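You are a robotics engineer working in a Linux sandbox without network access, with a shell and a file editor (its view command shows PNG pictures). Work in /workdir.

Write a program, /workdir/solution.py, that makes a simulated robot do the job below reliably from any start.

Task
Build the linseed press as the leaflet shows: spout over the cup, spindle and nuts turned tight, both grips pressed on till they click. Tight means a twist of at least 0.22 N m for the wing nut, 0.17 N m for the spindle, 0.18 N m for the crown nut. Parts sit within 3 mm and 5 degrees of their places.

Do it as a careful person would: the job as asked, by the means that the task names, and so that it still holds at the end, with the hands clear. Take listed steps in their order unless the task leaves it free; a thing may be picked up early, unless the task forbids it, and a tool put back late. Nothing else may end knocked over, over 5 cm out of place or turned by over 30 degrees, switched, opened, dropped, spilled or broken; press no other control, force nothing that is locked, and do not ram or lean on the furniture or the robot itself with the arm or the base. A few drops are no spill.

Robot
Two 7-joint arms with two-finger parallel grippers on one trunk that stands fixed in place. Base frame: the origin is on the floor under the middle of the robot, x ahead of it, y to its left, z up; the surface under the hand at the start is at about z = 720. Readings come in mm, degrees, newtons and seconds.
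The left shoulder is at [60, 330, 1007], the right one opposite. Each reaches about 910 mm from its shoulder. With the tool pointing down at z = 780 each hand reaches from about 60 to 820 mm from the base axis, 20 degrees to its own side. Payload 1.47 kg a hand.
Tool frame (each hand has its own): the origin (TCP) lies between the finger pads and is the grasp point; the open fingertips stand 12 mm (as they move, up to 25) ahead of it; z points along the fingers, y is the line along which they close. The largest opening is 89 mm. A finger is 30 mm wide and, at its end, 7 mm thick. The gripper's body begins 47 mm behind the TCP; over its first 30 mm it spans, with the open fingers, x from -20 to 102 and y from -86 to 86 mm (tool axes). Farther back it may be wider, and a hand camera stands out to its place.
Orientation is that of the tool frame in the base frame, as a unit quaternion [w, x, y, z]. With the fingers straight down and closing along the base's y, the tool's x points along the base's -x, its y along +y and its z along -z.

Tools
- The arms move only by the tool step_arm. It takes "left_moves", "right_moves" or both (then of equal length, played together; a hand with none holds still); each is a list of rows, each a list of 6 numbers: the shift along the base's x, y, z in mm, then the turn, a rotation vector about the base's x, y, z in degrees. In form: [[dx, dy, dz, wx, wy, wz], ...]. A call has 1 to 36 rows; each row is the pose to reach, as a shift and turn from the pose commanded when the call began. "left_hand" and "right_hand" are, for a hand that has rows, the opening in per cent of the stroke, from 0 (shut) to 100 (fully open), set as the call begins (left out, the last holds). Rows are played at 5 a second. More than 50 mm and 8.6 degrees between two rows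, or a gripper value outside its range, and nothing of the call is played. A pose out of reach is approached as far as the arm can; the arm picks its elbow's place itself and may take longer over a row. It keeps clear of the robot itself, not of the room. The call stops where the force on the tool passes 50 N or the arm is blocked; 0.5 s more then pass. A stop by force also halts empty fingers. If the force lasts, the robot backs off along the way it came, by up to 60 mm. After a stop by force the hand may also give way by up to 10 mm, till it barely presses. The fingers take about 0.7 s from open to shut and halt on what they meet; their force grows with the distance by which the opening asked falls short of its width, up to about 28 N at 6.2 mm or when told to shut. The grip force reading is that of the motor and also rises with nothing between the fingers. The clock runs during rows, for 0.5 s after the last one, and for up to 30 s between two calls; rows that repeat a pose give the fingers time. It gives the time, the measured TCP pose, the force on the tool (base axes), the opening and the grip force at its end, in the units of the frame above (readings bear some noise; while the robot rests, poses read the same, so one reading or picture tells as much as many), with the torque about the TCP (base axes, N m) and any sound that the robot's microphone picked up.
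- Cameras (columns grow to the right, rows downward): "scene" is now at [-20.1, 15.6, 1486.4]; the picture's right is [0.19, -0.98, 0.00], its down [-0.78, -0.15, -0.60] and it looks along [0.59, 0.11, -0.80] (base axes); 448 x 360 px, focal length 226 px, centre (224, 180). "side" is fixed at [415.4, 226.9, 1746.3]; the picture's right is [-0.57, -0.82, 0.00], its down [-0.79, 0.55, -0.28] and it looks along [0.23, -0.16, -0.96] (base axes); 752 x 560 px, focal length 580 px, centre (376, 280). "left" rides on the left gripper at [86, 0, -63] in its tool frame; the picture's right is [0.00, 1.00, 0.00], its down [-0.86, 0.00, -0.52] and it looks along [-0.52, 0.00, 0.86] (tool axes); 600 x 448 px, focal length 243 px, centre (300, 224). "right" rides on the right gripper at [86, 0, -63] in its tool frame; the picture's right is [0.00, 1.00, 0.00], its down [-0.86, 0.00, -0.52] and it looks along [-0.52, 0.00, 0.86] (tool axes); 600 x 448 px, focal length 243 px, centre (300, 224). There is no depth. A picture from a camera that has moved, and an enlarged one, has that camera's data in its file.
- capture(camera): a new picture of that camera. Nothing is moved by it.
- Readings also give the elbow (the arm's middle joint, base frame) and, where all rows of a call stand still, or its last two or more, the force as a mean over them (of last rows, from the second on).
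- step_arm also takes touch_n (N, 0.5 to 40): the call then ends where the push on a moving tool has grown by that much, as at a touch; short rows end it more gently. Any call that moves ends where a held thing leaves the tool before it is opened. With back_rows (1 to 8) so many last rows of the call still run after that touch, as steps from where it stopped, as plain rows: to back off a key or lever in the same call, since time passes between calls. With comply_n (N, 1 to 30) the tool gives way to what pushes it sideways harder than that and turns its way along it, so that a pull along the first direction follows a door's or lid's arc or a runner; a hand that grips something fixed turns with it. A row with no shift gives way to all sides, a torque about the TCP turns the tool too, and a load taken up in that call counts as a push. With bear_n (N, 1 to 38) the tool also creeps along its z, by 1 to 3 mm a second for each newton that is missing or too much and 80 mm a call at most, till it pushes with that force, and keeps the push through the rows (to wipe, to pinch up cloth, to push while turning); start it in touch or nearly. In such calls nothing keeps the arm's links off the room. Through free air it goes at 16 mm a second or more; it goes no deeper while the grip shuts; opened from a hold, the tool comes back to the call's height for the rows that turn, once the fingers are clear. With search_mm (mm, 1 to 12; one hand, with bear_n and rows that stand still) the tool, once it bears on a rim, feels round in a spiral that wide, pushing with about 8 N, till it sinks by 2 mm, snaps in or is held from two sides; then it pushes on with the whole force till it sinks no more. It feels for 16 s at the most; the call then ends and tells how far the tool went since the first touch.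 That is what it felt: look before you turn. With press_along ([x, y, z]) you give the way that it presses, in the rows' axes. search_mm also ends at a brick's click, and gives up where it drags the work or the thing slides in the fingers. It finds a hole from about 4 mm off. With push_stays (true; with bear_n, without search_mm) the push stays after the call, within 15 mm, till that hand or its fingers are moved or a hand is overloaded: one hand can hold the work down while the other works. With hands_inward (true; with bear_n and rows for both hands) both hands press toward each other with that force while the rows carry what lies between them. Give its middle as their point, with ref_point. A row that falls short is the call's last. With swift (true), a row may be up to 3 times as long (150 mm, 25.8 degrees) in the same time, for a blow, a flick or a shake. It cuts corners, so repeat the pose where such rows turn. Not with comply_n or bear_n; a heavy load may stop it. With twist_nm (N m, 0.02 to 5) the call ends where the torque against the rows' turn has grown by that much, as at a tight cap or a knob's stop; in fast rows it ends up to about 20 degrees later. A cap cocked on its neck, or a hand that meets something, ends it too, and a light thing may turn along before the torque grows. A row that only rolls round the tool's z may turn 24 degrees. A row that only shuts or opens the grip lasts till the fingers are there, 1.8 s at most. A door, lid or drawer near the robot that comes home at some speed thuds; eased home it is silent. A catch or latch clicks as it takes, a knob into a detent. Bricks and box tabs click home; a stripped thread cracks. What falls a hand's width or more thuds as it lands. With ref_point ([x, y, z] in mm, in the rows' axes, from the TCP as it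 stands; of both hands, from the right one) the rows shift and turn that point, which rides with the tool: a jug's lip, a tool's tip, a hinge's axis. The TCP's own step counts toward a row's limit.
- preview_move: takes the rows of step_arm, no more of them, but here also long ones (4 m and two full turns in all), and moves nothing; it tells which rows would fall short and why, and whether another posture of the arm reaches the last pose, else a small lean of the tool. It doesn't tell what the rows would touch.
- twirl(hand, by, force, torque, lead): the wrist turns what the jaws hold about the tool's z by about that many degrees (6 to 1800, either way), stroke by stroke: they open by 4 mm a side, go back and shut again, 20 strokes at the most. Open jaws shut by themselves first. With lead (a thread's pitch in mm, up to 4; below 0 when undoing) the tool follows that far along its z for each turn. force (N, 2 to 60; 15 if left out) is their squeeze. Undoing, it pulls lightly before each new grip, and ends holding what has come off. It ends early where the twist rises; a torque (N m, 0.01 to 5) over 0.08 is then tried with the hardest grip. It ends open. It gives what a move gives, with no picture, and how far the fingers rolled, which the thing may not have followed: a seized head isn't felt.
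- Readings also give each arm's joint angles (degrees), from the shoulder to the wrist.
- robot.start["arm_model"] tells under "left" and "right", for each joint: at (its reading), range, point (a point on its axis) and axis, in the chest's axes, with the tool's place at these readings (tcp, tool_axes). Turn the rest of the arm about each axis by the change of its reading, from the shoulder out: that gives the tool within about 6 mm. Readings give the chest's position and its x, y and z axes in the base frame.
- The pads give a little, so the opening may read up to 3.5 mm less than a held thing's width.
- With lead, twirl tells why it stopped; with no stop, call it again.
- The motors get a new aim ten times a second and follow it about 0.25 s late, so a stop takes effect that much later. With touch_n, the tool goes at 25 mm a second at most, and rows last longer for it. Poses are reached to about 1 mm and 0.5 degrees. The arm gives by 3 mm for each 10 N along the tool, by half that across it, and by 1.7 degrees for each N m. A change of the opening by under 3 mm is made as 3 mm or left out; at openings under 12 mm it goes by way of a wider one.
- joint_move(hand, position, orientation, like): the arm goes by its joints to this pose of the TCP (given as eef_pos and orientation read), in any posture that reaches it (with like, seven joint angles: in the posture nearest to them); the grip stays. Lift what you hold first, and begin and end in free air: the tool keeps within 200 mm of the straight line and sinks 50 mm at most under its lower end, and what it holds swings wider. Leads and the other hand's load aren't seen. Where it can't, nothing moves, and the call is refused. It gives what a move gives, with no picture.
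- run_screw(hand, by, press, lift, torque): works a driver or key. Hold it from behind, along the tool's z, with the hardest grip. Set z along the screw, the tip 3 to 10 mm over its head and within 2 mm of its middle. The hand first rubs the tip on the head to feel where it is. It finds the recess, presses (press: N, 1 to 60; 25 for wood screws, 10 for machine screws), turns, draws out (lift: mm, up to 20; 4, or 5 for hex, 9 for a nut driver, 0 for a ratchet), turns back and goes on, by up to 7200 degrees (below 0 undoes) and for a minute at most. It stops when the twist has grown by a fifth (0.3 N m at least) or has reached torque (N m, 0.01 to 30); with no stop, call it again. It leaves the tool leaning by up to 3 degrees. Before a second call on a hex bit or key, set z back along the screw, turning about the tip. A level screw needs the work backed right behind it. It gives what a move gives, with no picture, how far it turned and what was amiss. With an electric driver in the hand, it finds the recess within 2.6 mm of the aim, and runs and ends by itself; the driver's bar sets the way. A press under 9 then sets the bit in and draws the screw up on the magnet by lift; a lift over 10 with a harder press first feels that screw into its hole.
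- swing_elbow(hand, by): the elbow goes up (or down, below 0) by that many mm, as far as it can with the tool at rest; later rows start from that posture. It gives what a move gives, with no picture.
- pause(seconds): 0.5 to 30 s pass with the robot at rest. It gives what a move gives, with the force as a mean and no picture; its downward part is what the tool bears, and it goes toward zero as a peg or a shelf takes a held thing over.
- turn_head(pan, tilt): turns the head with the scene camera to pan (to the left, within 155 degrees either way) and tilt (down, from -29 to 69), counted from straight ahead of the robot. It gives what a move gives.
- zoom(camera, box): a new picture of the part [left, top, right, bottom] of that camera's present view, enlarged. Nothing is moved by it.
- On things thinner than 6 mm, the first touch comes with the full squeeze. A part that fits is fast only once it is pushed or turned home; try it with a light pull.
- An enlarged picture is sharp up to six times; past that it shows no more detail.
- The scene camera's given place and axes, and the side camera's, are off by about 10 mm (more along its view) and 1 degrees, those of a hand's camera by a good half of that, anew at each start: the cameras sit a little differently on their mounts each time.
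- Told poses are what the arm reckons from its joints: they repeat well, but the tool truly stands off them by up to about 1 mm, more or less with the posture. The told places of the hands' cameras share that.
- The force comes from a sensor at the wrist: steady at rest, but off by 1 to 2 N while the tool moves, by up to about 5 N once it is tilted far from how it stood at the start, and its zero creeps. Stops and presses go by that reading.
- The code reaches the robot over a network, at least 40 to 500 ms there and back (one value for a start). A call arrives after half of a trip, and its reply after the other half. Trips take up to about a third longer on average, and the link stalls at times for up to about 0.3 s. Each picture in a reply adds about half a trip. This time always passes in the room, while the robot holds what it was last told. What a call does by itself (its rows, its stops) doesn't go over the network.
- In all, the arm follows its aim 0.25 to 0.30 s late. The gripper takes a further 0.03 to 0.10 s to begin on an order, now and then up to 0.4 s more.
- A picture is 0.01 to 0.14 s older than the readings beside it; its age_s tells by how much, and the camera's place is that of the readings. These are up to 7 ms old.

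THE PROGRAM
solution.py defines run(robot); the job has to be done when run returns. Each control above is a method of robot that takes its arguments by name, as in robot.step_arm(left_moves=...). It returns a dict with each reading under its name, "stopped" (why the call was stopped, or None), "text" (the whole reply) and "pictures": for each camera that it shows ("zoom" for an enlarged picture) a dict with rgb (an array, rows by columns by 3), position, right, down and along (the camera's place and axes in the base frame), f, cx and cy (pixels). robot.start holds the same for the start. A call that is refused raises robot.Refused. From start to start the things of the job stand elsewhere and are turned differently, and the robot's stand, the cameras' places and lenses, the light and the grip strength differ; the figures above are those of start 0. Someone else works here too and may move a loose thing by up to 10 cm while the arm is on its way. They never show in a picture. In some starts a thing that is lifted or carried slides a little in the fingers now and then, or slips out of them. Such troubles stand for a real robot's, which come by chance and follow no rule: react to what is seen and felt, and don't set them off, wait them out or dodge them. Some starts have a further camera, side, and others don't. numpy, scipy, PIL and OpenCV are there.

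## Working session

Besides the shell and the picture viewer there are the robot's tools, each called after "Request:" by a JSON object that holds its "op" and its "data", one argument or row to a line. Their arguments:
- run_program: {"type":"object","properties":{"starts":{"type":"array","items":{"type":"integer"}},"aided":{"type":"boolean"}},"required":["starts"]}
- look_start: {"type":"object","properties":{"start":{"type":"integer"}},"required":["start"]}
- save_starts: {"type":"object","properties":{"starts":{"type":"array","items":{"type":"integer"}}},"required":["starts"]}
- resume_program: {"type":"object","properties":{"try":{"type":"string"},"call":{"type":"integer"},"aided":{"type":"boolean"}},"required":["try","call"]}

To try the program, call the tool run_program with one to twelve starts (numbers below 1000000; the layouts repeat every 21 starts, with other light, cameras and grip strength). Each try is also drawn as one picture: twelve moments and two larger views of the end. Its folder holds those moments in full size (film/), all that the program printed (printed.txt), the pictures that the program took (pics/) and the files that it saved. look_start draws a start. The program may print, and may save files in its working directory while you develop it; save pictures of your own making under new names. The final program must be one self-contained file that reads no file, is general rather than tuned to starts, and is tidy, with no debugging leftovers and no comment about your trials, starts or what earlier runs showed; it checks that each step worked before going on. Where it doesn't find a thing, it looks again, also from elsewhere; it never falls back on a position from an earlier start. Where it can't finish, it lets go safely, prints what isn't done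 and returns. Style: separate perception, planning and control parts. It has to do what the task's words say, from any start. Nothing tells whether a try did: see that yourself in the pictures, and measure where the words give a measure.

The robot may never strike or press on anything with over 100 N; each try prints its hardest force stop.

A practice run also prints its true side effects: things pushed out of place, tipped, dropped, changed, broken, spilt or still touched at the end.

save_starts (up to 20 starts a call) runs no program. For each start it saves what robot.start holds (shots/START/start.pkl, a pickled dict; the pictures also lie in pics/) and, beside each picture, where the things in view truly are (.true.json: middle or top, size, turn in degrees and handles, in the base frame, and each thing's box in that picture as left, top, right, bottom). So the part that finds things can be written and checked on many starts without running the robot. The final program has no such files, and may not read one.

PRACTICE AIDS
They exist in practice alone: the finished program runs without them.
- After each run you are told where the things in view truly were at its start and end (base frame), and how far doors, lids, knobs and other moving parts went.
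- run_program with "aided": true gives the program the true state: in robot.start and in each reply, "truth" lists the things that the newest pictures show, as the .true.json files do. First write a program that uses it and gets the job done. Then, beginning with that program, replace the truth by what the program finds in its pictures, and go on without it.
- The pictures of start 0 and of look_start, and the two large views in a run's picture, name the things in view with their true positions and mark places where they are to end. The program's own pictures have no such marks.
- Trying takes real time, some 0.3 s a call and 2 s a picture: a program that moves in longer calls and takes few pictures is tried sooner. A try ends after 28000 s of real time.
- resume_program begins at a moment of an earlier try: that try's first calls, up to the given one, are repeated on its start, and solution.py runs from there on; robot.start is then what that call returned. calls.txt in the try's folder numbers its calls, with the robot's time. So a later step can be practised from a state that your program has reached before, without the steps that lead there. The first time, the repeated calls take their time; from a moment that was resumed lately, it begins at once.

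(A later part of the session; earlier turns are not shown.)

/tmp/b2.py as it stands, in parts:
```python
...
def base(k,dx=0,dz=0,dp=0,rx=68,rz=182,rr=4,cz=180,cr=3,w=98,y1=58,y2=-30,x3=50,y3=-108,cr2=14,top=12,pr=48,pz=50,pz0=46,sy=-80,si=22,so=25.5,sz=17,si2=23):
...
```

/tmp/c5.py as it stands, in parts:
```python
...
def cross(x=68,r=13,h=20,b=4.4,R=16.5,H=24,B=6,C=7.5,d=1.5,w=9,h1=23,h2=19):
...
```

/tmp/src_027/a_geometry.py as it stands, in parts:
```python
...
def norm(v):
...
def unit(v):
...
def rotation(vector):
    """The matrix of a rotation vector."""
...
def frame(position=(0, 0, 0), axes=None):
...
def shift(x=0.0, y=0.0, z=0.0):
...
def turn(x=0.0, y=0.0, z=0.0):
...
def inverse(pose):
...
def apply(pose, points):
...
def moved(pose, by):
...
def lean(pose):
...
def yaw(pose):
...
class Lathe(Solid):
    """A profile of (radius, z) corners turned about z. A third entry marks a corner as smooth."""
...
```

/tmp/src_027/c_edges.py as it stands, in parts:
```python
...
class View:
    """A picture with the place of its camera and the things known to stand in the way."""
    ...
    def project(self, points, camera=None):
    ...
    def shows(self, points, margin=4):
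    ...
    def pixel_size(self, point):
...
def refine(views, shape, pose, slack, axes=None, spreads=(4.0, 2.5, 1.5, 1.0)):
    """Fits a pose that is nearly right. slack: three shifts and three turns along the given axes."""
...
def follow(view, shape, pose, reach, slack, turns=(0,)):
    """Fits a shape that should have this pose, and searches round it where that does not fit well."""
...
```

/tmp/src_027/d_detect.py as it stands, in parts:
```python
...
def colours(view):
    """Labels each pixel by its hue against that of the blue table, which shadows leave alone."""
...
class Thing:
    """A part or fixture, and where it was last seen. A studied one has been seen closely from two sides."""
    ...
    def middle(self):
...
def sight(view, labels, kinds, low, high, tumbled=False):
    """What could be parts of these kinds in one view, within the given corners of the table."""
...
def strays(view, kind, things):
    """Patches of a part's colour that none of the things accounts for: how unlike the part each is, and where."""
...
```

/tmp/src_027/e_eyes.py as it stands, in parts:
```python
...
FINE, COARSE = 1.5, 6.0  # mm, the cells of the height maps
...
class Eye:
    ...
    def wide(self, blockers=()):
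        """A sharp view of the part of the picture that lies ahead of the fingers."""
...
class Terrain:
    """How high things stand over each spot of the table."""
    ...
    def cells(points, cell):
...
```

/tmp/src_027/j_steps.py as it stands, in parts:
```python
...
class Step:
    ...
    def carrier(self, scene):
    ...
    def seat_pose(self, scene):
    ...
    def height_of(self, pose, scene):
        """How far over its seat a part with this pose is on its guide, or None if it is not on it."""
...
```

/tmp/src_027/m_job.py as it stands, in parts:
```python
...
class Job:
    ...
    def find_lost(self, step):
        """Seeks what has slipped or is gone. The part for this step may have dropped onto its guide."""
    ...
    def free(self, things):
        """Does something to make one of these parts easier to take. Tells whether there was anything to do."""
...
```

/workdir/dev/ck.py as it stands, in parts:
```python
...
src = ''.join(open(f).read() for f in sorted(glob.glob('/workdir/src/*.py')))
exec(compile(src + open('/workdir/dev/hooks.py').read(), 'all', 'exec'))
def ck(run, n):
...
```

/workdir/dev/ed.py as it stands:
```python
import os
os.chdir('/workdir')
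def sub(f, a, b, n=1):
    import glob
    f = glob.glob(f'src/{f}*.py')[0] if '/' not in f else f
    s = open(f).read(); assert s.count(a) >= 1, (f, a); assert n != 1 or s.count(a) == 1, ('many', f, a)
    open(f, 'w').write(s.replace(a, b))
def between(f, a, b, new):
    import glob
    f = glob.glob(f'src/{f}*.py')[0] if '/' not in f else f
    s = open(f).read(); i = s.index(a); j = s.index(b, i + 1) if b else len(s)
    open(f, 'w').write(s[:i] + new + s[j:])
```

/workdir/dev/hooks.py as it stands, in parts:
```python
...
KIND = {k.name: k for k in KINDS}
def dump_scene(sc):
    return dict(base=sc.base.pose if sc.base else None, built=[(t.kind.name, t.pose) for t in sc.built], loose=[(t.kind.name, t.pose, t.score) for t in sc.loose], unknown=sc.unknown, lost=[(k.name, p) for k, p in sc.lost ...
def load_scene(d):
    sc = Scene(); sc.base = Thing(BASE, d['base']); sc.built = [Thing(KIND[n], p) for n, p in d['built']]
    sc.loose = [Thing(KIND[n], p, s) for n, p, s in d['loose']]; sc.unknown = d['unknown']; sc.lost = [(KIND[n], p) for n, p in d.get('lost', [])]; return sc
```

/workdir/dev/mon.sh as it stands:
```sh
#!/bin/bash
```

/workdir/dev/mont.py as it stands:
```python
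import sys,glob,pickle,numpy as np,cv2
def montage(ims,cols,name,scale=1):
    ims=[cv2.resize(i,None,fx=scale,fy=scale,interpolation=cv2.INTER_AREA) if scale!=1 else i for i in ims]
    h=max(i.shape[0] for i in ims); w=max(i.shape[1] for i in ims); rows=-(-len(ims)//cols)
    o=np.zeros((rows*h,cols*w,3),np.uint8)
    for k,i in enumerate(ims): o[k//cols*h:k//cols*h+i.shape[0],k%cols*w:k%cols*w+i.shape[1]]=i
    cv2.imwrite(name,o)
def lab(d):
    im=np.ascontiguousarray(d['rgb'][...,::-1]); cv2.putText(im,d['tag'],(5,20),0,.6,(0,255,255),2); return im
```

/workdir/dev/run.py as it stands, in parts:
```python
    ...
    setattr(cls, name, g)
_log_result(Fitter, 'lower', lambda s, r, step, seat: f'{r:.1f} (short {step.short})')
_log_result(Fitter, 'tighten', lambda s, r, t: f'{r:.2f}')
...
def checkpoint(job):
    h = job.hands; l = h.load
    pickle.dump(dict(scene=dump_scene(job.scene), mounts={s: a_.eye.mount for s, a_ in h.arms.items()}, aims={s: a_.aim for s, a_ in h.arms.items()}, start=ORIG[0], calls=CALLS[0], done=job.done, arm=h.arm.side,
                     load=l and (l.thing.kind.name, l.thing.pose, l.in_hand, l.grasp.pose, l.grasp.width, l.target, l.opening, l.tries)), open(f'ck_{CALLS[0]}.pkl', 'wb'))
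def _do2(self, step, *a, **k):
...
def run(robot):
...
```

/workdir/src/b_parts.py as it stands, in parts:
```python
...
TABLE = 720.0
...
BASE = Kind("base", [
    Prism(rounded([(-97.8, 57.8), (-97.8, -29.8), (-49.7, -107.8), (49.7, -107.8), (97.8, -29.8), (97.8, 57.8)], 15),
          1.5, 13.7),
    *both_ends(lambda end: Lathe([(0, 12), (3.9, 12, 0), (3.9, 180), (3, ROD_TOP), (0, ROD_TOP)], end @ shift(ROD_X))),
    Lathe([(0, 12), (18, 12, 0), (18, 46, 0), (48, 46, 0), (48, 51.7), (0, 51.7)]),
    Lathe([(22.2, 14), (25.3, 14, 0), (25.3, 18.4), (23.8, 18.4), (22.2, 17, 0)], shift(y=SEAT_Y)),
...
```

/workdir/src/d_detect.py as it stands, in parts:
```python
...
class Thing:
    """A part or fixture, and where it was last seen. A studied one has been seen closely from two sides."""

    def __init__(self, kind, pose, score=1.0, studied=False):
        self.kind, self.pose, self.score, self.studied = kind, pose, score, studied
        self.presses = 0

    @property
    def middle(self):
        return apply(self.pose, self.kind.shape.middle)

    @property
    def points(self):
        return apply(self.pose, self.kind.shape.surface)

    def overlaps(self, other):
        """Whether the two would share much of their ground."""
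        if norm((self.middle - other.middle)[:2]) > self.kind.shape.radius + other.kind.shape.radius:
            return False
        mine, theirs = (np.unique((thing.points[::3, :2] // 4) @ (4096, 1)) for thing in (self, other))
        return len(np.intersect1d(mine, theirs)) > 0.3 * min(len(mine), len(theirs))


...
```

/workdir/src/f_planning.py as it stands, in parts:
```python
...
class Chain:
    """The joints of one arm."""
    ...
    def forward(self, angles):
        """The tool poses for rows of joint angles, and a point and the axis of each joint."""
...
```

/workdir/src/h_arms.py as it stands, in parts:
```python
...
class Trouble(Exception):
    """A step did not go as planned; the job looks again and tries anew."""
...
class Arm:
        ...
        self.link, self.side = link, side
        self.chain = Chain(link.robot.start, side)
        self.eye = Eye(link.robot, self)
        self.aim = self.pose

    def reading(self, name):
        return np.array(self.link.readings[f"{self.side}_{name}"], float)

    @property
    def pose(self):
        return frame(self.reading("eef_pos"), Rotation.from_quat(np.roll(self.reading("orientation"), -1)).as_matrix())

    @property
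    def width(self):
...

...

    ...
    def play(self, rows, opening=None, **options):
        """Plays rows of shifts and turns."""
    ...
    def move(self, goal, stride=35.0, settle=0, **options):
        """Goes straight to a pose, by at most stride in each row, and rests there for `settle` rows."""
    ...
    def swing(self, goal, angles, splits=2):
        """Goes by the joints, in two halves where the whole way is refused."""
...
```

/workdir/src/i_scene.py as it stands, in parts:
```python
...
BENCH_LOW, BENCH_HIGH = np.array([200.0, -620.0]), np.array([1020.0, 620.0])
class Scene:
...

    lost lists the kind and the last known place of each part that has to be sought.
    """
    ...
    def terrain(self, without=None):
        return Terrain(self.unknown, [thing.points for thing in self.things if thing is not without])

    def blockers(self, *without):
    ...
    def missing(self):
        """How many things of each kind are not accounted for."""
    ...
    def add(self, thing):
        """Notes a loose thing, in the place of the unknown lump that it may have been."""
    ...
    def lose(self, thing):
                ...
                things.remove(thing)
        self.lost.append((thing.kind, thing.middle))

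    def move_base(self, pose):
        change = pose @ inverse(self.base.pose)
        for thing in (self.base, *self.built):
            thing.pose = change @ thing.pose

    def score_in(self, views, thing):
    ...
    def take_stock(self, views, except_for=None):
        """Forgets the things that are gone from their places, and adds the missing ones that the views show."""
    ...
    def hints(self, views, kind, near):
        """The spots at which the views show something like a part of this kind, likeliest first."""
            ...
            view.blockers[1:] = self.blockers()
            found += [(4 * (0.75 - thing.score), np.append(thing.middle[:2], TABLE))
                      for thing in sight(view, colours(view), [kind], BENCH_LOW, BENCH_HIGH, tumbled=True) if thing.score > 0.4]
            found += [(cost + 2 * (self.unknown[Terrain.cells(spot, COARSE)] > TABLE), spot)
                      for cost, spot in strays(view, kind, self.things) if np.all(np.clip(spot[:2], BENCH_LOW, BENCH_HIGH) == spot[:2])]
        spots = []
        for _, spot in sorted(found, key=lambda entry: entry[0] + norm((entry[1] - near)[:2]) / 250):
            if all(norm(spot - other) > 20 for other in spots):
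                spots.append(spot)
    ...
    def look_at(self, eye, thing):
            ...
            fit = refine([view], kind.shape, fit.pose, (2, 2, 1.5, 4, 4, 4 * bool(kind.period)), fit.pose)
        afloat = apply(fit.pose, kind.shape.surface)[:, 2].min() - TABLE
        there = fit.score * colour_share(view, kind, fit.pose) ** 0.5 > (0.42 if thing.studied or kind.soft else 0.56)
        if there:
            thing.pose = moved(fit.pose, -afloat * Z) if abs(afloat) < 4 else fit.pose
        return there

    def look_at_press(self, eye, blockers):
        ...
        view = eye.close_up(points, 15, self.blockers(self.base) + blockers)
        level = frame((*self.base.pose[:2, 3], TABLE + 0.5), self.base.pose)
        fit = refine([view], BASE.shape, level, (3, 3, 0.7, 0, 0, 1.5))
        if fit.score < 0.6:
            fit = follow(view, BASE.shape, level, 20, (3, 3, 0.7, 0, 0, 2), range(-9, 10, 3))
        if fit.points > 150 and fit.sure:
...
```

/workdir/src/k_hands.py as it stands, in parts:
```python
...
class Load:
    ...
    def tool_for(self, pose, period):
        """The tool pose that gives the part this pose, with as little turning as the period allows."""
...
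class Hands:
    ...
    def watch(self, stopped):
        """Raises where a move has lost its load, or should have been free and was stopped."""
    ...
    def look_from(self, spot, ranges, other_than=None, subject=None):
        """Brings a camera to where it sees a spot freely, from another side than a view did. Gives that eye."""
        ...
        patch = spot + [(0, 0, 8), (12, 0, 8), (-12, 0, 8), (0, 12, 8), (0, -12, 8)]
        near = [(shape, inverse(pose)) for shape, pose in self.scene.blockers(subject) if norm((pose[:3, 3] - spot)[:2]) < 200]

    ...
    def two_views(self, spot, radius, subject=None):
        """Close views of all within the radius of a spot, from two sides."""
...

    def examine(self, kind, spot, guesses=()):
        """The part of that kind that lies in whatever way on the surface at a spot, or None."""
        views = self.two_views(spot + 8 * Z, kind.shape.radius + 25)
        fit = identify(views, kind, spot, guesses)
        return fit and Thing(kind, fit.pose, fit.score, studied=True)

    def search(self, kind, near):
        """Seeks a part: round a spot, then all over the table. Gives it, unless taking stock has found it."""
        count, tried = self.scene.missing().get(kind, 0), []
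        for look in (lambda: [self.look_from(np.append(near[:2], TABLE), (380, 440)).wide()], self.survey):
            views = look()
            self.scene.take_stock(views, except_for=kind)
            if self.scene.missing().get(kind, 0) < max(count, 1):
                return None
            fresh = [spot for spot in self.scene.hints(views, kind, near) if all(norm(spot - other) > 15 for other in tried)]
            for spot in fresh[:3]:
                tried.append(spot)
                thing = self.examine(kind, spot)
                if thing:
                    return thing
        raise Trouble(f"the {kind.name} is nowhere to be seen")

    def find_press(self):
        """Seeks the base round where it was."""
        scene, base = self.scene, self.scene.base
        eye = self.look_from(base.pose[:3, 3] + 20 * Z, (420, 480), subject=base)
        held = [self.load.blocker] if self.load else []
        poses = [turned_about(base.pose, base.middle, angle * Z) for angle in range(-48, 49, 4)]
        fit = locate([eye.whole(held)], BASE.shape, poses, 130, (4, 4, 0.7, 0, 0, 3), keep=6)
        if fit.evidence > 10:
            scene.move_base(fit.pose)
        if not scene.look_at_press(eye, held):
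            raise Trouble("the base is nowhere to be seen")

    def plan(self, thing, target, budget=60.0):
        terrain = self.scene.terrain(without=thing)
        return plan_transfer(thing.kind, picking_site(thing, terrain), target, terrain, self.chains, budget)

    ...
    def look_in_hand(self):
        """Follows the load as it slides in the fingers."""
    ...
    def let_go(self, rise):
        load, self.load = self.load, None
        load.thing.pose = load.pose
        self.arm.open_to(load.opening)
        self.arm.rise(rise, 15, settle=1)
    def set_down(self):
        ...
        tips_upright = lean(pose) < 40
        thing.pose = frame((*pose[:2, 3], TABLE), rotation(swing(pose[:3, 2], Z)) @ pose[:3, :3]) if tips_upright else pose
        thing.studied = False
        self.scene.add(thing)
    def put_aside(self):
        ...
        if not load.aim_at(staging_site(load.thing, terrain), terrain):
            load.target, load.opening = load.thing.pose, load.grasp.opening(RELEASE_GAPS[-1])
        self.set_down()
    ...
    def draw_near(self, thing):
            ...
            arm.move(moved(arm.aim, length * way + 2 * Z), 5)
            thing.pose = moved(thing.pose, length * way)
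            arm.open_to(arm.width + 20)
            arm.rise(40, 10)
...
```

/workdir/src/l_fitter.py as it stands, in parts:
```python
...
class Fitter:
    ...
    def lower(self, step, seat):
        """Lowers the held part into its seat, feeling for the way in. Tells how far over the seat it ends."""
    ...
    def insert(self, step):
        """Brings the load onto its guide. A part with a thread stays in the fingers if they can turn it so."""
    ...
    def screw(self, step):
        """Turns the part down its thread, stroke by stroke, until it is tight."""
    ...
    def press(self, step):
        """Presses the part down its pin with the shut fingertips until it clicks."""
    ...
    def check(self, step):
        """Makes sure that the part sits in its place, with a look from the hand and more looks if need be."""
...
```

```bash
cd /workdir; cat src/l_*.py src/m_*.py
```

```text
# =============================================================================
# Control: fitting a part to the press
# =============================================================================

FIRMEST_PUSH = 45.0  # N


class Fitter:
    """Puts parts in, screws or presses them home, and checks that they sit."""

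    def __init__(self, hands):
        self.hands, self.scene = hands, hands.scene

    def read_turn(self, step):
        """Finds how the guide of this step stands turned."""
        carrier, shape = step.carrier(self.scene), step.turned
        views = self.hands.two_views(apply(carrier.pose, shape.middle), shape.radius + 8, carrier)
        rough = [fit for view in views
                 for fit in sweep(view, shape, [carrier.pose @ turn(z=angle) for angle in range(0, 180, 4)], 2.5, keep=4)]
        fit = max((refine_in_all(views, shape, fit.pose, (1, 1, 1, 0, 0, 5)) for fit in rough), key=lambda fit: fit.score)
        carrier.pose = frame(carrier.pose[:3, 3], fit.pose)

    def line_up(self, step):
        """Looks at the held part and its guide. Gives the pose that the part is to have."""
        hands, scene, load = self.hands, self.scene, self.hands.load
        hands.look_in_hand()
        length, angle = distance(load.in_hand, inverse(load.grasp.pose))
        if length > 5 or angle > 8:
            raise Trouble(f"the {step.kind.name} has slid in the fingers")
        guide = step.guide_pose(scene)
        view = hands.arm.eye.close_up(apply(guide, step.guide.surface[::20]), 5,
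                                      scene.blockers(step.carrier(scene)) + [load.blocker])
        turning = {BASE.shape: 1.5, RODS: 0.6, BAR.shape: 1.5}.get(step.guide, 0)
        fit = follow(view, step.guide, guide, 5, (1.5, 1.5, 0.4, 0, 0, turning))
        if fit.sure:
            return fit.pose @ step.seat
        if fit.points > 60 and fit.score < 0.45 and not load.tries:
            hands.find_press()
            raise Trouble(f"the place for the {step.kind.name} is not clearly seen")
        return guide @ step.seat

    def lower(self, step, seat):
        """Lowers the held part into its seat, feeling for the way in. Tells how far over the seat it ends."""
        hands, arm = self.hands, self.hands.arm
        goal = hands.load.tool_for(seat, step.period)
        floor = step.short if step.drops else -4

        def height():
            return arm.pose[2, 3] - goal[2, 3]

        def sink_to(level, stride):
            stopped = arm.move(shift(z=level) @ goal, stride, touch_n=4)
            hands.watch(None)
            return stopped

        hands.watch(arm.move(shift(z=step.entry + 5) @ goal, 5, settle=2))
        stopped = sink_to(max(step.entry - 8, floor), 1.5)
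        if not stopped and step.entry - 8 > step.short + 12:
            stopped = sink_to(step.short + 6, 5)
        if not stopped and step.entry - 8 > floor:
            stopped = sink_to(floor, 1.5)
        if stopped and height() > step.short + 2.5:
            arm.play(np.zeros((2, 6)), bear_n=6 if step.kind.soft else 8, search_mm=3, press_along=[0, 0, -1])
            hands.watch(None)
        return height()

    def insert(self, step):
        """Brings the load onto its guide. A part with a thread stays in the fingers if they can turn it so."""
        hands, scene, arm, load = self.hands, self.scene, self.hands.arm, self.hands.load
        hover, before = shift(z=step.entry + HOVER) @ load.target, scene.base.pose
        hands.carry_over(hover)
        if not scene.look_at_press(arm.eye, [load.blocker]):
            hands.find_press()
            raise Trouble("the base has moved")
        hands.watch(arm.move(scene.base.pose @ inverse(before) @ hover @ inverse(load.in_hand), 25, settle=2))
        seat = self.line_up(step)
        clicks, height = hands.link.clicks, self.lower(step, seat)
        clicked = step.snaps and hands.link.clicks > clicks
        if not clicked and not step.short - 4.5 < height < step.short + 3:
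            raise Trouble(f"the {step.kind.name} does not go into its place")
        thing, held = load.thing, load.grasp.pose
        standing = frame(seat[:3, 3] + (0 if step.drops or clicked else step.short) * Z,
                         turn(z=yaw(load.pose) if step.thread else yaw(seat)))
        if step.thread and lean(held) > 176 and norm(held[:2, 3]) < 1.5 and load.grasp.width == step.kind.holds[0].width:
            hands.load = None
        else:
            hands.let_go(40)
        thing.pose = standing
        scene.built.append(thing)
        return clicked or not (step.thread or step.snaps)

    def reach_for(self, thing, poses, opening, costs=0.0):
        """Brings the fingers, so far open, over a part of the press and looks. Gives the best of the tool poses."""
        hands, scene, rise = self.hands, self.scene, shift(z=35)
        costs = costs + np.where(hand_clear(poses, (opening,), scene.terrain(without=thing)), 0, np.inf)
        rated = {side: costs + arm.chain.solve(poses)[1] + arm.chain.solve(rise @ poses)[1] + 2 * (arm is not hands.arm)
                 for side, arm in hands.arms.items()}
        side = min(rated, key=lambda side: rated[side].min())
        if not np.isfinite(rated[side].min()):
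            raise Trouble(f"no hand can get over the {thing.kind.name}")
        arm, goal, top = hands.use(side), poses[rated[side].argmin()], thing.kind.shape.high[2] * Z
        hands.travel(arm, rise @ goal)
        view = arm.eye.close_up(thing.points[::20], 10, scene.blockers(thing))
        fit = follow(view, thing.kind.shape, thing.pose, 6, (2, 2, 1.5, 1.5, 1.5, 5 * bool(thing.kind.period)))
        arm.open_to(opening)
        return moved(goal, apply(fit.pose, top) - apply(thing.pose, top)) if fit.sure else goal

    def new_grip(self, thread, centre):
        """Opens the fingers, turns them back round the part, and shuts them upright with the TCP at centre."""
        hands, arm = self.hands, self.hands.arm
        arm.open_to(thread.opening)
        hands.watch(arm.roll(-thread.stroke if thread.stroke == 180 else arm.roll_left - thread.stroke))
        arm.aim = arm.pose
        hands.watch(arm.move(frame(centre, rotation(swing(arm.aim[:3, 2], -Z)) @ arm.aim[:3, :3]), settle=1))
        arm.open_to(0)

    def tighten(self, thread):
        """Turns on in small steps while the twist rises. Tells the twist that two readings bore out."""
        arm, twists = self.hands.arm, [0.0]
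        while len(twists) < 22 and min(twists[-2:]) < thread.aim and (len(twists) < 8 or max(twists) > 0.14):
            self.hands.watch(arm.roll(3))
            twists.append(arm.twist)
        return sorted(twists)[-2]

    def screw(self, step):
        """Turns the part down its thread, stroke by stroke, until it is tight."""
        hands, thing, thread, hold = self.hands, self.scene.built[-1], step.thread, step.kind.holds[0]
        if not -4.5 < hands.arm.width - hold.width < 2:
            poses = fingertips_at(apply(thing.pose, (hold.span[0] + 1.5) * Z), hold.width, yaw(thing.pose) + np.array(hold.turns))
            goal = self.reach_for(thing, poses, thread.opening)
            hands.arm.move(goal, 5, settle=1, touch_n=5)
            hands.arm.open_to(0)
        arm, travel = hands.arm, thing.pose[2, 3] - step.seat_pose(self.scene)[2, 3]
        top, turned, twist = arm.pose[2, 3], 0.0, 0.0
        while twist < 1.25 * thread.enough and turned * thread.pitch < 360 * (travel + 4):
            if not -4.5 < arm.width - hold.width < 6:
                raise Trouble(f"the {step.kind.name} is not properly between the fingers")
            stroke, before = max(arm.roll_left, 10), arm.roll_left
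            sink = np.clip(arm.aim[2, 3] - top + travel, 0, thread.pitch * stroke / 360)
            stopped = arm.roll(stroke, stride=14, twist_nm=0.2, **(dict(sink=sink) if turned else dict(bear_n=3)))
            turned += max(before - arm.roll_left, 20)
            centre = np.append(arm.pose[:2, 3], top - min(turned * thread.pitch / 360, travel))
            thing.pose = frame((*thing.pose[:2, 3], step.seat_pose(self.scene)[2, 3] + travel + centre[2] - top), turn(z=yaw(arm.pose)))
            if stopped and arm.roll_left < 70:
                self.new_grip(thread, centre)
            if stopped:
                twist = max(twist, self.tighten(thread))
            if twist < 1.25 * thread.enough and arm.roll_left < 110:
                self.new_grip(thread, centre)
        if twist < 1.1 * thread.enough:
            raise Trouble(f"the {step.kind.name} does not come tight")
        thing.pose = frame(step.seat_pose(self.scene)[:3, 3], turn(z=yaw(arm.pose)))
        arm.open_to(thread.opening + 10)
        arm.rise(40, settle=1)

    def press(self, step):
        """Presses the part down its pin with the shut fingertips until it clicks."""
        hands, thing = self.hands, self.scene.built[-1]
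        leans, angles = (0, 15, -15, 30), range(0, 360, 30)
        poses = fingertips_at(apply(thing.pose, thing.kind.shape.high[2] * Z), 0, angles, leans)
        goal = self.reach_for(thing, poses, 0, 0.2 * np.abs(np.repeat(leans, len(angles))))
        arm, clicks = hands.arm, hands.link.clicks
        hands.watch(arm.move(shift(z=8) @ goal, 10))
        unloaded = arm.force
        arm.move(shift(z=-8) @ goal, 1.5, touch_n=4)
        while hands.link.clicks == clicks and arm.pose[2, 3] > goal[2, 3] - 9:
            push = arm.force - unloaded
            if push[2] > FIRMEST_PUSH or arm.move(moved(arm.aim, (*0.4 * push[:2], -2.5)), settle=1):
                break
        arm.move(shift(z=35) @ goal, 10)
        arm.open_to(50)
        thing.presses += 1
        if hands.link.clicks == clicks and thing.presses < 3:
            raise Trouble(f"the {step.kind.name} has not clicked")
        if hands.link.clicks == clicks:
            print(f"No click was heard from a {step.kind.name}.")
        thing.pose = step.seat_pose(self.scene)

    def check(self, step):
        """Makes sure that the part sits in its place, with a look from the hand and more looks if need be."""
        hands, scene, thing, kind = self.hands, self.scene, self.scene.built[-1], step.kind
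        view = hands.arm.eye.close_up(thing.points[::20], 10, scene.blockers(thing))
        turns = range(-30, 31, 10) if step.thread and kind.period else (0,)
        fit = follow(view, kind.shape, thing.pose, 5, (2, 2, 2, 1.5, 1.5, 4 * bool(kind.period)), turns)
        height = step.height_of(fit.pose, scene)
        if fit.sure and height is not None and abs(height - 1) < 3.5:
            return
        scene.built.pop()
        try:
            seen = hands.examine(kind, thing.pose[:3, 3], [thing.pose, fit.pose, shift(z=step.short or 4) @ thing.pose])
        finally:
            scene.built.append(thing)
        height = seen and step.height_of(seen.pose, scene)
        if (fit.score > 0.35 and not seen) or (height is not None and abs(height - 1) < 3.5):
            return
        if height is None or not (step.thread or step.snaps):
            scene.lose(thing)
        else:
            thing.pose = seen.pose
        raise Trouble(f"the {kind.name} does not sit in its place")


# =============================================================================
# Control: the job
# =============================================================================

ATTEMPTS = 9  # for each step


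class Job:
    """Goes through the leaflet step by step, and looks and tries again after any trouble."""

    def __init__(self, robot):
        self.hands = Hands(robot)
        self.scene = self.hands.scene
        self.fitter = Fitter(self.hands)
        self.done = 0

    def persist(self, action, *arguments):
        for attempt in range(ATTEMPTS):
            try:
                if attempt:
                    self.hands.back_off()
                return action(*arguments)
            except Trouble:
                if attempt == ATTEMPTS - 1:
                    raise

    def find_lost(self, step):
        """Seeks what has slipped or is gone. The part for this step may have dropped onto its guide."""
        hands, scene = self.hands, self.scene
        while scene.lost and not hands.load:
            kind, near = scene.lost[0]
            seat, thing = step.seat_pose(scene), None
            if kind is step.kind and norm((near - seat[:3, 3])[:2]) < 25:
                guesses = [shift(z=height) @ seat @ turn(z=angle) for height in {0, step.short}
                           for angle in range(0, kind.period if step.thread and kind.period else 1, 15)]
                thing = hands.examine(kind, seat[:3, 3], guesses)
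            thing = thing or hands.search(kind, near)
            scene.lost.pop(0)
            height = thing and step.height_of(thing.pose, scene)
            if kind is step.kind and height is not None and -4 < height < (0 if step.drops else step.short) + 4.5:
                thing.pose = frame(seat[:3, 3] + max(height - 1, 0) * Z * bool(step.thread or step.snaps),
                                   turn(z=yaw(thing.pose if step.thread else seat)))
                scene.built.append(thing)
            elif thing:
                scene.add(thing)

    def free(self, things):
        """Does something to make one of these parts easier to take. Tells whether there was anything to do."""
        hands = self.hands
        if any(hands.move_aside(thing) for thing in things):
            return True
        for thing in things:
            gaps = [(np.linalg.norm(other.points[::20, :2] - thing.middle[:2], axis=1).min() - thing.kind.shape.radius, other)
                    for other in self.scene.loose if other is not thing and other.kind.holds]
            if any(hands.move_aside(other) for gap, other in sorted(gaps, key=lambda entry: entry[0]) if gap < 25):
                return True
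        return any(hands.draw_near(thing) for thing in things if thing.kind.period == 180 or 60 < lean(thing.pose) < 120)

    def fetch(self, step):
        """Gets a part for this step into a hand, with a grasp that suits its seat."""
        hands, scene = self.hands, self.scene
        for turn_number in range(5):
            things = [thing for thing in scene.loose if thing.kind is step.kind]
            if not things:
                scene.lost.append((step.kind, scene.base.middle))
            if scene.lost:
                raise Trouble(f"the {step.kind.name} has to be sought")
            plans = [(hands.plan(thing, step.site(scene)), thing) for thing in things]
            plan, thing = min(((plan, thing) for plan, thing in plans if plan), key=lambda entry: entry[0].cost, default=(None, None))
            easy = plan and (turn_number or plan.cost < 18 + 0.1 * lean(thing.pose))
            if easy or (plan and not hands.move_aside(thing)):
                return hands.take(thing, plan)
            if not plan and not self.free(things):
                break
        raise Trouble(f"there is no way to take the {step.kind.name}")

    def attempt(self, step):
        hands, scene, fitter = self.hands, self.scene, self.fitter
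        load, home = hands.load, False
        if load:
            load.tries += 1
            if load.thing.kind is not step.kind or load.tries > 2 or not load.aim_at(step.site(scene), scene.terrain()):
                hands.put_aside()
        self.find_lost(step)
        if len(scene.built) == self.done:
            if not hands.load:
                if step.turned:
                    fitter.read_turn(step)
                self.fetch(step)
            home = fitter.insert(step)
        if step.thread:
            fitter.screw(step)
        elif step.snaps and not home:
            fitter.press(step)
        fitter.check(step)

    def do(self, step):
        self.persist(self.attempt, step)
        self.done += 1

    def prepare(self):
        self.hands.survey(first=True)
        if not self.scene.base:
            raise Trouble("the base is nowhere to be seen")

    def clear_off(self):
        """Lets go safely of anything held and takes both hands away."""
        hands = self.hands
        if hands.load:
            hands.put_aside()
        hands.park(hands.arm)
        for arm in hands.arms.values():
            hands.park(arm)

    def run(self):
        try:
            if not self.scene.base:
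                self.prepare()
            for step in STEPS[self.done:]:
                self.do(step)
            print("The press is built.")
        except Trouble as trouble:
            print(f"Stopped because {trouble}. Not fitted:", ", ".join(step.kind.name for step in STEPS[self.done:]))
            self.hands.back_off()
        try:
            self.persist(self.clear_off)
        except Trouble as trouble:
            print(f"The hands could not be taken away because {trouble}.")


def run(robot):
    Job(robot).run()
```

```bash
cd /workdir; pkill -f mon.sh; cp -r src /tmp/src_028; cat > /tmp/e1.py <<'EOF'
exec(open('/workdir/dev/ed.py').read())
# D: nominal heights
sub('b_', "Lathe([(0, 12), (18, 12, 0), (18, 46, 0),", "Lathe([(0, -0.5), (18, -0.5, 0), (18, 46, 0),")
sub('d_', '''    """A part or fixture, and where it was last seen. A studied one has been seen closely from two sides."""

    def __init__(self, kind, pose, score=1.0, studied=False):
        self.kind, self.pose, self.score, self.studied = kind, pose, score, studied
        self.presses = 0
''', '''    """A part or fixture: where it was last known to be, and where it last rested.

    A studied one has been seen closely from two sides.
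    """

    def __init__(self, kind, pose, score=1.0, studied=False):
        self.kind, self.score, self.studied = kind, score, studied
        self.rest_at(pose)

    def rest_at(self, pose):
        """Notes a resting pose. One that is a trifle over or under the table is put right on it."""
        afloat = apply(pose, self.kind.shape.surface)[:, 2].min() - TABLE
        self.pose = self.rested = moved(pose, -afloat * Z) if afloat < 4 else pose
''')
sub('d_', '''    def overlaps(self, other):''', '''    @property
    def convincing(self):
        return self.score > (0.55 if self.kind.soft else 0.68)

    def overlaps(self, other):''')
sub('i_', '''    lost lists the kind and the last known place of each part that has to be sought.''', '''    lost lists the parts that have to be sought.''')
sub('i_', '''        return Terrain(self.unknown, [thing.points for thing in self.things if thing is not without])
''', '''        """The heights of all things; a lost part counts both where it last was and where it last rested."""
        ghosts = [apply(pose, thing.kind.shape.surface) for thing in self.lost for pose in (thing.pose, thing.rested)]
        return Terrain(self.unknown, ghosts + [thing.points for thing in self.things if thing is not without])
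''')
sub('i_', "        self.lost.append((thing.kind, thing.middle))\n", "        self.lost.append(thing)\n")
sub('i_', '''        change = pose @ inverse(self.base.pose)
        for thing in (self.base, *self.built):
            thing.pose = change @ thing.pose
''', '''        before = self.base.pose
        self.base.rest_at(pose)
        for thing in self.built:
            thing.rest_at(self.base.pose @ inverse(before) @ thing.pose)

    def is_cluttered(self, spot):
        return self.unknown[Terrain.cells(spot, COARSE)] > TABLE
''')
sub('i_', '''            found += [(4 * (0.75 - thing.score), np.append(thing.middle[:2], TABLE))
                      for thing in sight(view, colours(view), [kind], BENCH_LOW, BENCH_HIGH, tumbled=True) if thing.score > 0.4]
            found += [(cost + 2 * (self.unknown[Terrain.cells(spot, COARSE)] > TABLE), spot)
                      for cost, spot in strays(view, kind, self.things) if np.all(np.clip(spot[:2], BENCH_LOW, BENCH_HIGH) == spot[:2])]
        spots = []
        for _, spot in sorted(found, key=lambda entry: entry[0] + norm((entry[1] - near)[:2]) / 250):
''', '''            found += [(4 * (0.75 - thing.score), np.append(thing.middle[:2], TABLE))
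                      for thing in sight(view, colours(view), [kind], BENCH_LOW, BENCH_HIGH, tumbled=True) if thing.score > 0.4]
            found += [(cost, spot) for cost, spot in strays(view, kind, self.things)
                      if np.all(np.clip(spot[:2], BENCH_LOW, BENCH_HIGH) == spot[:2])]
        spots = []
        for _, spot in sorted(found, key=lambda entry: entry[0] + 2 * self.is_cluttered(entry[1]) + norm((entry[1] - near)[:2]) / 250):
''')
sub('i_', '''        afloat = apply(fit.pose, kind.shape.surface)[:, 2].min() - TABLE
''', '')
sub('i_', '''            thing.pose = moved(fit.pose, -afloat * Z) if abs(afloat) < 4 else fit.pose
''', '''            thing.rest_at(fit.pose)
''')
sub('i_', '''        level = frame((*self.base.pose[:2, 3], TABLE + 0.5), self.base.pose)
        fit = refine([view], BASE.shape, level, (3, 3, 0.7, 0, 0, 1.5))
        if fit.score < 0.6:
            fit = follow(view, BASE.shape, level, 20,''', '''        fit = refine([view], BASE.shape, self.base.pose, (3, 3, 0.7, 0, 0, 1.5))
        if fit.score < 0.6:
            fit = follow(view, BASE.shape, self.base.pose, 20,''')
# G: search
between('k_', "    def search(self, kind, near):", "    def find_press(self):", '''    def search(self, kind, near):
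        """Seeks a part: round a spot, then all over the table. Gives it, unless taking stock has found it."""
        scene, count, tried, doubtful = self.scene, self.scene.missing().get(kind, 0), [], []
        for look in (lambda: [self.look_from(np.append(near[:2], TABLE), (380, 440)).wide()], self.survey):
            views = look()
            scene.take_stock(views, except_for=kind)
            if scene.missing().get(kind, 0) < max(count, 1):
                return None
            fresh = [spot for spot in scene.hints(views, kind, near) if all(norm(spot - other) > 15 for other in tried)]
            for spot in fresh[:3]:
                tried.append(spot)
                thing = self.examine(kind, spot)
                if thing and thing.convincing:
                    return thing
                if thing and not scene.is_cluttered(thing.middle):
                    doubtful.append(thing)
        if not doubtful:
            raise Trouble(f"the {kind.name} is nowhere to be seen")
        return max(doubtful, key=lambda thing: thing.score)

    def seek(self, lost):
        """Looks for a lost part where it last rested, if it left the hand near there, and then elsewhere."""
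        points = apply(lost.rested, lost.kind.shape.surface)
        spot = np.append(apply(lost.rested, lost.kind.shape.middle)[:2], points[:, 2].min())
        if lost.pose is not lost.rested and norm((lost.middle - spot)[:2]) < 40:
            thing = self.examine(lost.kind, spot, [lost.rested])
            if thing and thing.convincing:
                return thing
        return self.search(lost.kind, lost.middle)

''')
sub('k_', "            load.target, load.opening = load.thing.pose, load.grasp", "            load.target, load.opening = load.thing.rested, load.grasp")
sub('k_', '''        load, self.load = self.load, None
        load.thing.pose = load.pose
        self.arm.open_to''', '''        load, self.load = self.load, None
        self.arm.open_to''')
sub('k_', '''        thing.pose = frame((*pose[:2, 3], TABLE), rotation(swing(pose[:3, 2], Z)) @ pose[:3, :3]) if tips_upright else pose
''', '''        thing.rest_at(frame((*pose[:2, 3], TABLE), rotation(swing(pose[:3, 2], Z)) @ pose[:3, :3]) if tips_upright else pose)
''')
sub('k_', "            thing.pose = moved(thing.pose, length * way)\n", "            thing.rested = moved(thing.pose, length * way)\n            thing.pose = thing.rested.copy()\n")
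# E: lower
between('l_', "    def lower(self, step, seat):", "    def insert(self, step):", '''    def lower(self, step, seat):
        """Lowers the held part into its seat, feeling for the way in. Tells whether it has got there."""
        hands, arm, load = self.hands, self.hands.arm, self.hands.load
        goal = load.tool_for(seat, step.period)
        floor = step.short if step.drops else -4

        def left():
            return load.pose[2, 3] - seat[2, 3] - step.short

        def sink_to(level, stride):
            stopped = arm.move(shift(z=level) @ goal, stride, touch_n=4)
            hands.watch(None)
            return stopped

        hands.watch(arm.move(shift(z=step.entry + 5) @ goal, 5, settle=2))
        stopped = sink_to(max(step.entry - 8, floor), 1.5)
        if not stopped and step.entry - 8 > step.short + 12:
            stopped = sink_to(step.short + 6, 5)
        if not stopped and step.entry - 8 > floor:
            stopped = sink_to(floor, 1.5)
        before = np.inf
        while stopped and 2.5 < left() < before - 20:
            before = left()
            arm.play(np.zeros((2, 6)), bear_n=6 if step.kind.soft else 8, search_mm=3, press_along=[0, 0, -1])
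            hands.watch(None)
        most = np.clip(step.entry - step.short - 1.2, 3, 5)
        if not -6 < left() < most:
            hands.look_in_hand()
        return -6 < left() < most

''')
sub('l_', '''        clicks, height = hands.link.clicks, self.lower(step, seat)
        clicked = step.snaps and hands.link.clicks > clicks
        if not clicked and not step.short - 4.5 < height < step.short + 3:
''', '''        clicks, there = hands.link.clicks, self.lower(step, seat)
        clicked = step.snaps and hands.link.clicks > clicks
        if not (clicked or there):
''')
sub('l_', '''        standing = frame(seat[:3, 3] + (0 if step.drops or clicked else step.short) * Z,
                         turn(z=yaw(load.pose) if step.thread else yaw(seat)))
''', '''        level = step.seat_pose(scene)[2, 3] + (0 if step.drops or clicked else step.short)
        thing.rest_at(frame((*seat[:2, 3], level), turn(z=yaw(load.pose if step.thread else seat))))
''')
sub('l_', "        thing.pose = standing\n", "")
sub('l_', "        carrier.pose = frame(carrier.pose[:3, 3], fit.pose)\n", "        carrier.rest_at(frame(carrier.pose[:3, 3], fit.pose))\n")
sub('l_', "            thing.pose = frame((*thing.pose[:2, 3], step.seat_pose(self.scene)[2, 3] + travel + centre[2] - top), turn(z=yaw(arm.pose)))\n", "")
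sub('l_', "        thing.pose = frame(step.seat_pose(self.scene)[:3, 3], turn(z=yaw(arm.pose)))\n", "        thing.rest_at(frame(step.seat_pose(self.scene)[:3, 3], turn(z=yaw(arm.pose))))\n")
sub('l_', "        self.hands, self.scene = hands, hands.scene\n", "        self.hands, self.scene = hands, hands.scene\n        self.presses = collections.Counter()\n")
sub('l_', '''        thing.presses += 1
        if hands.link.clicks == clicks and thing.presses < 3:''', '''        self.presses[step] += 1
        if hands.link.clicks == clicks and self.presses[step] < 3:''')
sub('l_', "        thing.pose = step.seat_pose(self.scene)\n", "        thing.rest_at(step.seat_pose(self.scene))\n")
sub('l_', '''        scene.built.pop()
        try:
            seen = hands.examine(kind, thing.pose[:3, 3], [thing.pose, fit.pose, shift(z=step.short or 4) @ thing.pose])
        finally:
            scene.built.append(thing)
''', '''        guesses = [thing.pose, fit.pose, shift(z=step.short or 4) @ thing.pose]
        seen = hands.examine(kind, thing.pose[:3, 3], guesses, subject=thing)
''')
sub('l_', '''        if (fit.score > 0.35 and not seen) or (height is not None and abs(height - 1) < 3.5):
            return
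        if height is None or not (step.thread or step.snaps):
            scene.lose(thing)
        else:
            thing.pose = seen.pose
        raise Trouble(f"the {kind.name} does not sit in its place")
''', '''        if not ((fit.score > 0.35 and not seen) or (height is not None and abs(height - 1) < 3.5)):
            raise Trouble(f"the {kind.name} does not sit in its place")
''')
sub('k_', '''    def examine(self, kind, spot, guesses=()):''', '''    def examine(self, kind, spot, guesses=(), subject=None):''')
sub('k_', "        views = self.two_views(spot + 8 * Z, kind.shape.radius + 25)\n", "        views = self.two_views(spot + 8 * Z, kind.shape.radius + 25, subject)\n")
# job
between('m_', "    def find_lost(self, step):", "    def free(self, things):", '''    def find_lost(self, step):
        """Seeks what has slipped or is gone. The part for this step may be on its guide."""
        hands, scene = self.hands, self.scene
        while scene.lost and not hands.load:
            lost, seat, thing = scene.lost[0], step.seat_pose(scene), None
            kind = lost.kind
            if kind is step.kind and norm((lost.middle - seat[:3, 3])[:2]) < 25:
                guesses = [shift(z=height) @ seat @ turn(z=angle) for height in {0, step.short / 2, step.short}
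                           for angle in range(0, kind.period if step.thread and kind.period else 1, 15)]
                thing = hands.examine(kind, seat[:3, 3], guesses)
            thing = thing or hands.seek(lost)
            scene.lost.pop(0)
            height = thing and step.height_of(thing.pose, scene)
            if kind is step.kind and height is not None and -4 < height < (0 if step.drops else step.short) + 4.5:
                thing.rest_at(frame(seat[:3, 3] + max(height - 1, 0) * Z * bool(step.thread or step.snaps),
                                    turn(z=yaw(thing.pose if step.thread else seat))))
                scene.built.append(thing)
            elif thing:
                scene.add(thing)

''')
sub('m_', "                scene.lost.append((step.kind, scene.base.middle))\n", "                scene.lost.append(Thing(step.kind, scene.base.pose @ shift(0, 100)))\n")
sub('m_', '''        if step.thread:
            fitter.screw(step)
        elif step.snaps and not home:
            fitter.press(step)
        fitter.check(step)
''', '''        try:
            if step.thread:
                fitter.screw(step)
            elif step.snaps and not home:
                fitter.press(step)
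            fitter.check(step)
        except Trouble:
            scene.lose(scene.built[-1])
            raise
''')
sub('m_', "plan.cost < 18 + 0.1 * lean(thing.pose)", "plan.cost < 23 + 0.05 * lean(thing.pose)")
# hooks
sub('dev/hooks.py', "lost=[(k.name, p) for k, p in sc.lost])", "lost2=[(t.kind.name, t.pose, t.rested) for t in sc.lost])")
sub('dev/hooks.py', "; sc.lost = [(KIND[n], p) for n, p in d.get('lost', [])]; return sc", '''
    for n, p, r in d.get('lost2', []):
        t = Thing(KIND[n], r); sc.lost.append(t)
        if not np.allclose(p, r): t.pose = p
    return sc''')
sub('dev/run.py', "lambda s, r, step, seat: f'{r:.1f} (short {step.short})'", "lambda s, r, step, seat: f'{r} {s.hands.load.pose[2, 3] - seat[2, 3]:.1f} (short {step.short})'")
sub('dev/run.py', "l.thing.pose, l.in_hand", "l.thing.rested, l.in_hand")
EOF
python3 /tmp/e1.py; ./mk '{"until":0}'; grep -n "thing.pose\b.*=" src/*.py | grep -v "==" | head -30; cat lg
```

```text
src/g_grasps.py:153:        poses += alike(kind.period, thing.pose @ shift(z=kind.shape.high[2]) @ turn(x=180))
src/k_hands.py:60:            load.thing.pose, self.load = load.pose, None
src/k_hands.py:106:            load.thing.pose, self.load = load.pose, None
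src/k_hands.py:324:            thing.pose = thing.rested.copy()
src/l_fitter.py:194:        guesses = [thing.pose, fit.pose, shift(z=step.short or 4) @ thing.pose]
src/l_fitter.py:195:        seen = hands.examine(kind, thing.pose[:3, 3], guesses, subject=thing)
#!/bin/bash
# usage: lg RUNDIR [from call] [to call] [grep -E filter]; N= lines, W= width
awk -v a=${2:-0} -v b=${3:-99999} '{n=$1; gsub(/[\[\]]/,"",n); if ($1 ~ /^\[[0-9]+\]/) {on=(n+0>=a && n+0<=b)}; if (on) print}' /workdir/runs/$1/log.txt | sed -E "s/\[ +/[/g; s/ +\]/]/g; s/  +/ /g; s/, / /g; s/step_arm/s/; s/joint_move/J/; s/ -?0\. -?0\. -?0\.\]/]/; s/ q *$//; s/ q \| *$//; s/'//g; s/STOP in row [0-9]+ \([a-z]+ hand\):/STOP/; s/; the commanded pose now lies on the row.s line as far along as the tool got//; s/(left|right)_hand/hand/" | grep -v '^ *~~\|^ *\^^' | grep -E "${4:-.}" | cut -c1-${W:-190} | head -${N:-60}
```

```bash
cd /workdir; cat > /tmp/e2.py <<'EOF'
exec(open('/workdir/dev/ed.py').read())
sub('k_', "        if lost.pose is not lost.rested and norm(", "        if norm(")
sub('k_', "            thing.rested = moved(thing.pose, length * way)\n            thing.pose = thing.rested.copy()\n", "            thing.rest_at(moved(thing.pose, length * way))\n")
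EOF
python3 /tmp/e2.py; nproc; free -g | head -2; ls runs | tail -25 | tr '\n' ' '; ls shots | tr '\n' ' '; python3 - <<'EOF'
import pickle
d=pickle.load(open('/workdir/runs/027_start4/ck_46.pkl','rb'))
s=d['start']; print([k for k in s]); print(s['arm_model']['right']['axis'], s['arm_model']['left']['axis']); print(s['arm_model']['right']['at'],s['arm_model']['left']['at'])
for t in s['truth'][:30]: print({k:v for k,v in t.items() if k not in('box',)})
EOF
```

```text
2
               total        used        free      shared  buff/cache   available
Mem:               3           0           3           0           0           3
022_start5 023_start5 024_start5 025_start5 026_start5 027_start0 027_start1 027_start10 027_start11 027_start2 027_start3 027_start4 027_start5 027_start6 027_start7 027_start8 027_start9 028_start12 028_start13 028_start14 028_start15 028_start16 028_start17 028_start18 028_start19 0 1 10 11 12 13 14 15 16 17 18 19 2 3 4 5 6 7 8 9 ['stopped', 'text', 't', 'left_eef_pos', 'left_orientation', 'left_contact_force', 'left_moment', 'left_gripper_width', 'left_gripper_force', 'left_joint angles', 'left_elbow', 'right_eef_pos', 'right_orientation', 'right_contact_force', 'right_moment', 'right_gripper_width', 'right_gripper_force', 'right_joint angles', 'right_elbow', 'chest position', 'chest axes', 'head pan, tilt', 'truth', 'pictures', 'arm_model']
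[[0.0, 0.0, 1.0], [-0.9994, 0.0352, 0.0], [-0.0253, -0.7165, 0.6971], [-0.6168, 0.56, 0.5532], [0.7069, 0.7031, 0.0765], [-0.7051, 0.7091, -0.0013], [0.0011, -0.0008, -1.0]] [[0.0, 0.0, -1.0], [0.0892, 0.996, 0.0], [-0.099, 0.0089, -0.995], [0.4698, 0.8819, -0.0389], [-0.8341, 0.4579, 0.3075], [0.4813, 0.8766, 0.0004], [0.0002, -0.0006, 1.0]]
[87.98, -45.8, -50.49, 117.92, -33.77, 94.38, -135.26] [5.12, 5.7, 23.03, 102.67, -2.37, 72.12, -151.19]
{'name': 'press base', 'centre': [537.0, -55.0, 811.0], 'size': [196.0, 166.0, 182.0], 'yaw': -90.0, 'tilt': 0, 'foot_top_z': [720.0, 902.0]}
{'name': 'catch cup', 'centre': [335.0, 260.0, 736.0], 'size': [42.0, 42.0, 32.0], 'yaw': -119.0, 'tilt': 0, 'foot_top_z': [720.0, 752.0]}
{'name': 'drip pan', 'centre': [701.0, 10.0, 729.0], 'size': [84.0, 108.0, 18.0], 'yaw': 96.0, 'tilt': 0, 'foot_top_z': [720.0, 738.0]}
{'name': 'drain plate', 'centre': [252.0, 193.0, 726.0], 'size': [42.0, 42.0, 12.0], 'yaw': -63.0, 'tilt': 0, 'foot_top_z': [720.0, 732.0]}
{'name': 'cage ring', 'centre': [463.0, 167.0, 731.0], 'size': [57.0, 57.0, 22.0], 'yaw': 78.0, 'tilt': 0, 'foot_top_z': [720.0, 742.0]}
{'name': 'cage ring', 'centre': [340.0, 108.0, 731.0], 'size': [57.0, 57.0, 22.0], 'yaw': -49.0, 'tilt': 0, 'foot_top_z': [720.0, 742.0]}
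{'name': 'cage ring', 'centre': [639.0, 122.0, 731.0], 'size': [57.0, 57.0, 22.0], 'yaw': -72.0, 'tilt': 0, 'foot_top_z': [720.0, 742.0]}
{'name': 'linseed puck', 'centre': [728.0, 188.0, 732.0], 'size': [42.0, 42.0, 24.0], 'yaw': 170.0, 'tilt': 0, 'foot_top_z': [720.0, 744.0]}
{'name': 'press piston', 'centre': [398.0, -70.0, 738.0], 'size': [44.0, 44.0, 36.0], 'yaw': 136.0, 'tilt': 0, 'foot_top_z': [720.0, 756.0]}
{'name': 'crosshead', 'centre': [354.0, -199.0, 732.0], 'size': [162.0, 33.0, 24.0], 'yaw': -104.0, 'tilt': 0, 'foot_top_z': [720.0, 744.0]}
{'name': 'pillar', 'centre': [684.0, -221.0, 794.0], 'size': [18.0, 18.0, 125.0], 'yaw': -93.0, 'tilt': 0, 'foot_top_z': [732.0, 857.0]}
{'name': 'thick washer', 'centre': [536.0, -338.0, 723.0], 'size': [22.0, 22.0, 6.0], 'yaw': -82.0, 'tilt': 0, 'foot_top_z': [720.0, 726.0]}
{'name': 'pillar', 'centre': [677.0, -341.0, 794.0], 'size': [18.0, 18.0, 125.0], 'yaw': -93.0, 'tilt': 0, 'foot_top_z': [732.0, 857.0]}
{'name': 'thick washer', 'centre': [686.0, -88.0, 723.0], 'size': [22.0, 22.0, 6.0], 'yaw': -127.0, 'tilt': 0, 'foot_top_z': [720.0, 726.0]}
{'name': 'turning bar', 'centre': [477.0, -246.0, 734.0], 'size': [128.0, 24.0, 28.0], 'yaw': 30.0, 'tilt': 0, 'foot_top_z': [720.0, 748.0]}
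{'name': 'wing nut', 'centre': [418.0, -321.0, 730.0], 'size': [40.0, 18.0, 20.0], 'yaw': 12.0, 'tilt': 0, 'foot_top_z': [720.0, 740.0]}
```

```bash
cd /workdir; cat > /tmp/t1.py <<'EOF'
exec(open('/workdir/dev/ck.py').read())
import pickle
ims=[]
for n in (0,1,2,3,4,5,6,7,8):
    s=pickle.load(open(f'/workdir/shots/{n}/start.pkl','rb'))
    if 'side' not in s['pictures']: continue
    p=s['pictures']['side']; cam=frame(p['position'],np.array([p['right'],p['down'],p['along']]).T)
    v=View(p,cam); im=np.ascontiguousarray(p['rgb'][...,::-1]).copy()
    for side in ('left','right'):
        c=Chain(s,side); a=np.array([s[side+'_joint angles']]); _,points,axes=c.forward(a)
        elbow, wrist, flange = points[:, 3], points[:, 5], points[:, 6]
        print(n,side,np.round(axes[0,4]@unit(wrist[0]-elbow[0]),2), np.round(axes[0,5]@np.cross(Z,unit(wrist[0]-elbow[0])),2))
        bulge = [wrist + length * axes[:, 4] + 36 * axes[:, 5] for length in (0, 45, 90, 135)]
        for q,col in [(q,(0,255,0)) for q in np.linspace(elbow, wrist - 10 * axes[:, 5], 9)]+[(q,(0,0,255)) for q in bulge]:
            if not v.shows(q,-200)[0]: continue
            px=v.project(q)[0]; cv2.circle(im,tuple(px.astype(int)),int(56/v.pixel_size(q[0])),col,1)
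    ims.append(im)
    if len(ims)==4: break
cv2.imwrite('/tmp/m.png',np.vstack([np.hstack(ims[:2]),np.hstack(ims[2:4])]))
EOF
python3 /tmp/t1.py
```

```text
0 left -0.98 1.0
0 right 0.98 0.99
1 left -0.98 0.99
1 right 0.98 1.0
2 left -0.98 0.99
2 right 0.98 0.99
3 left -0.98 0.99
3 right 0.98 0.97
```

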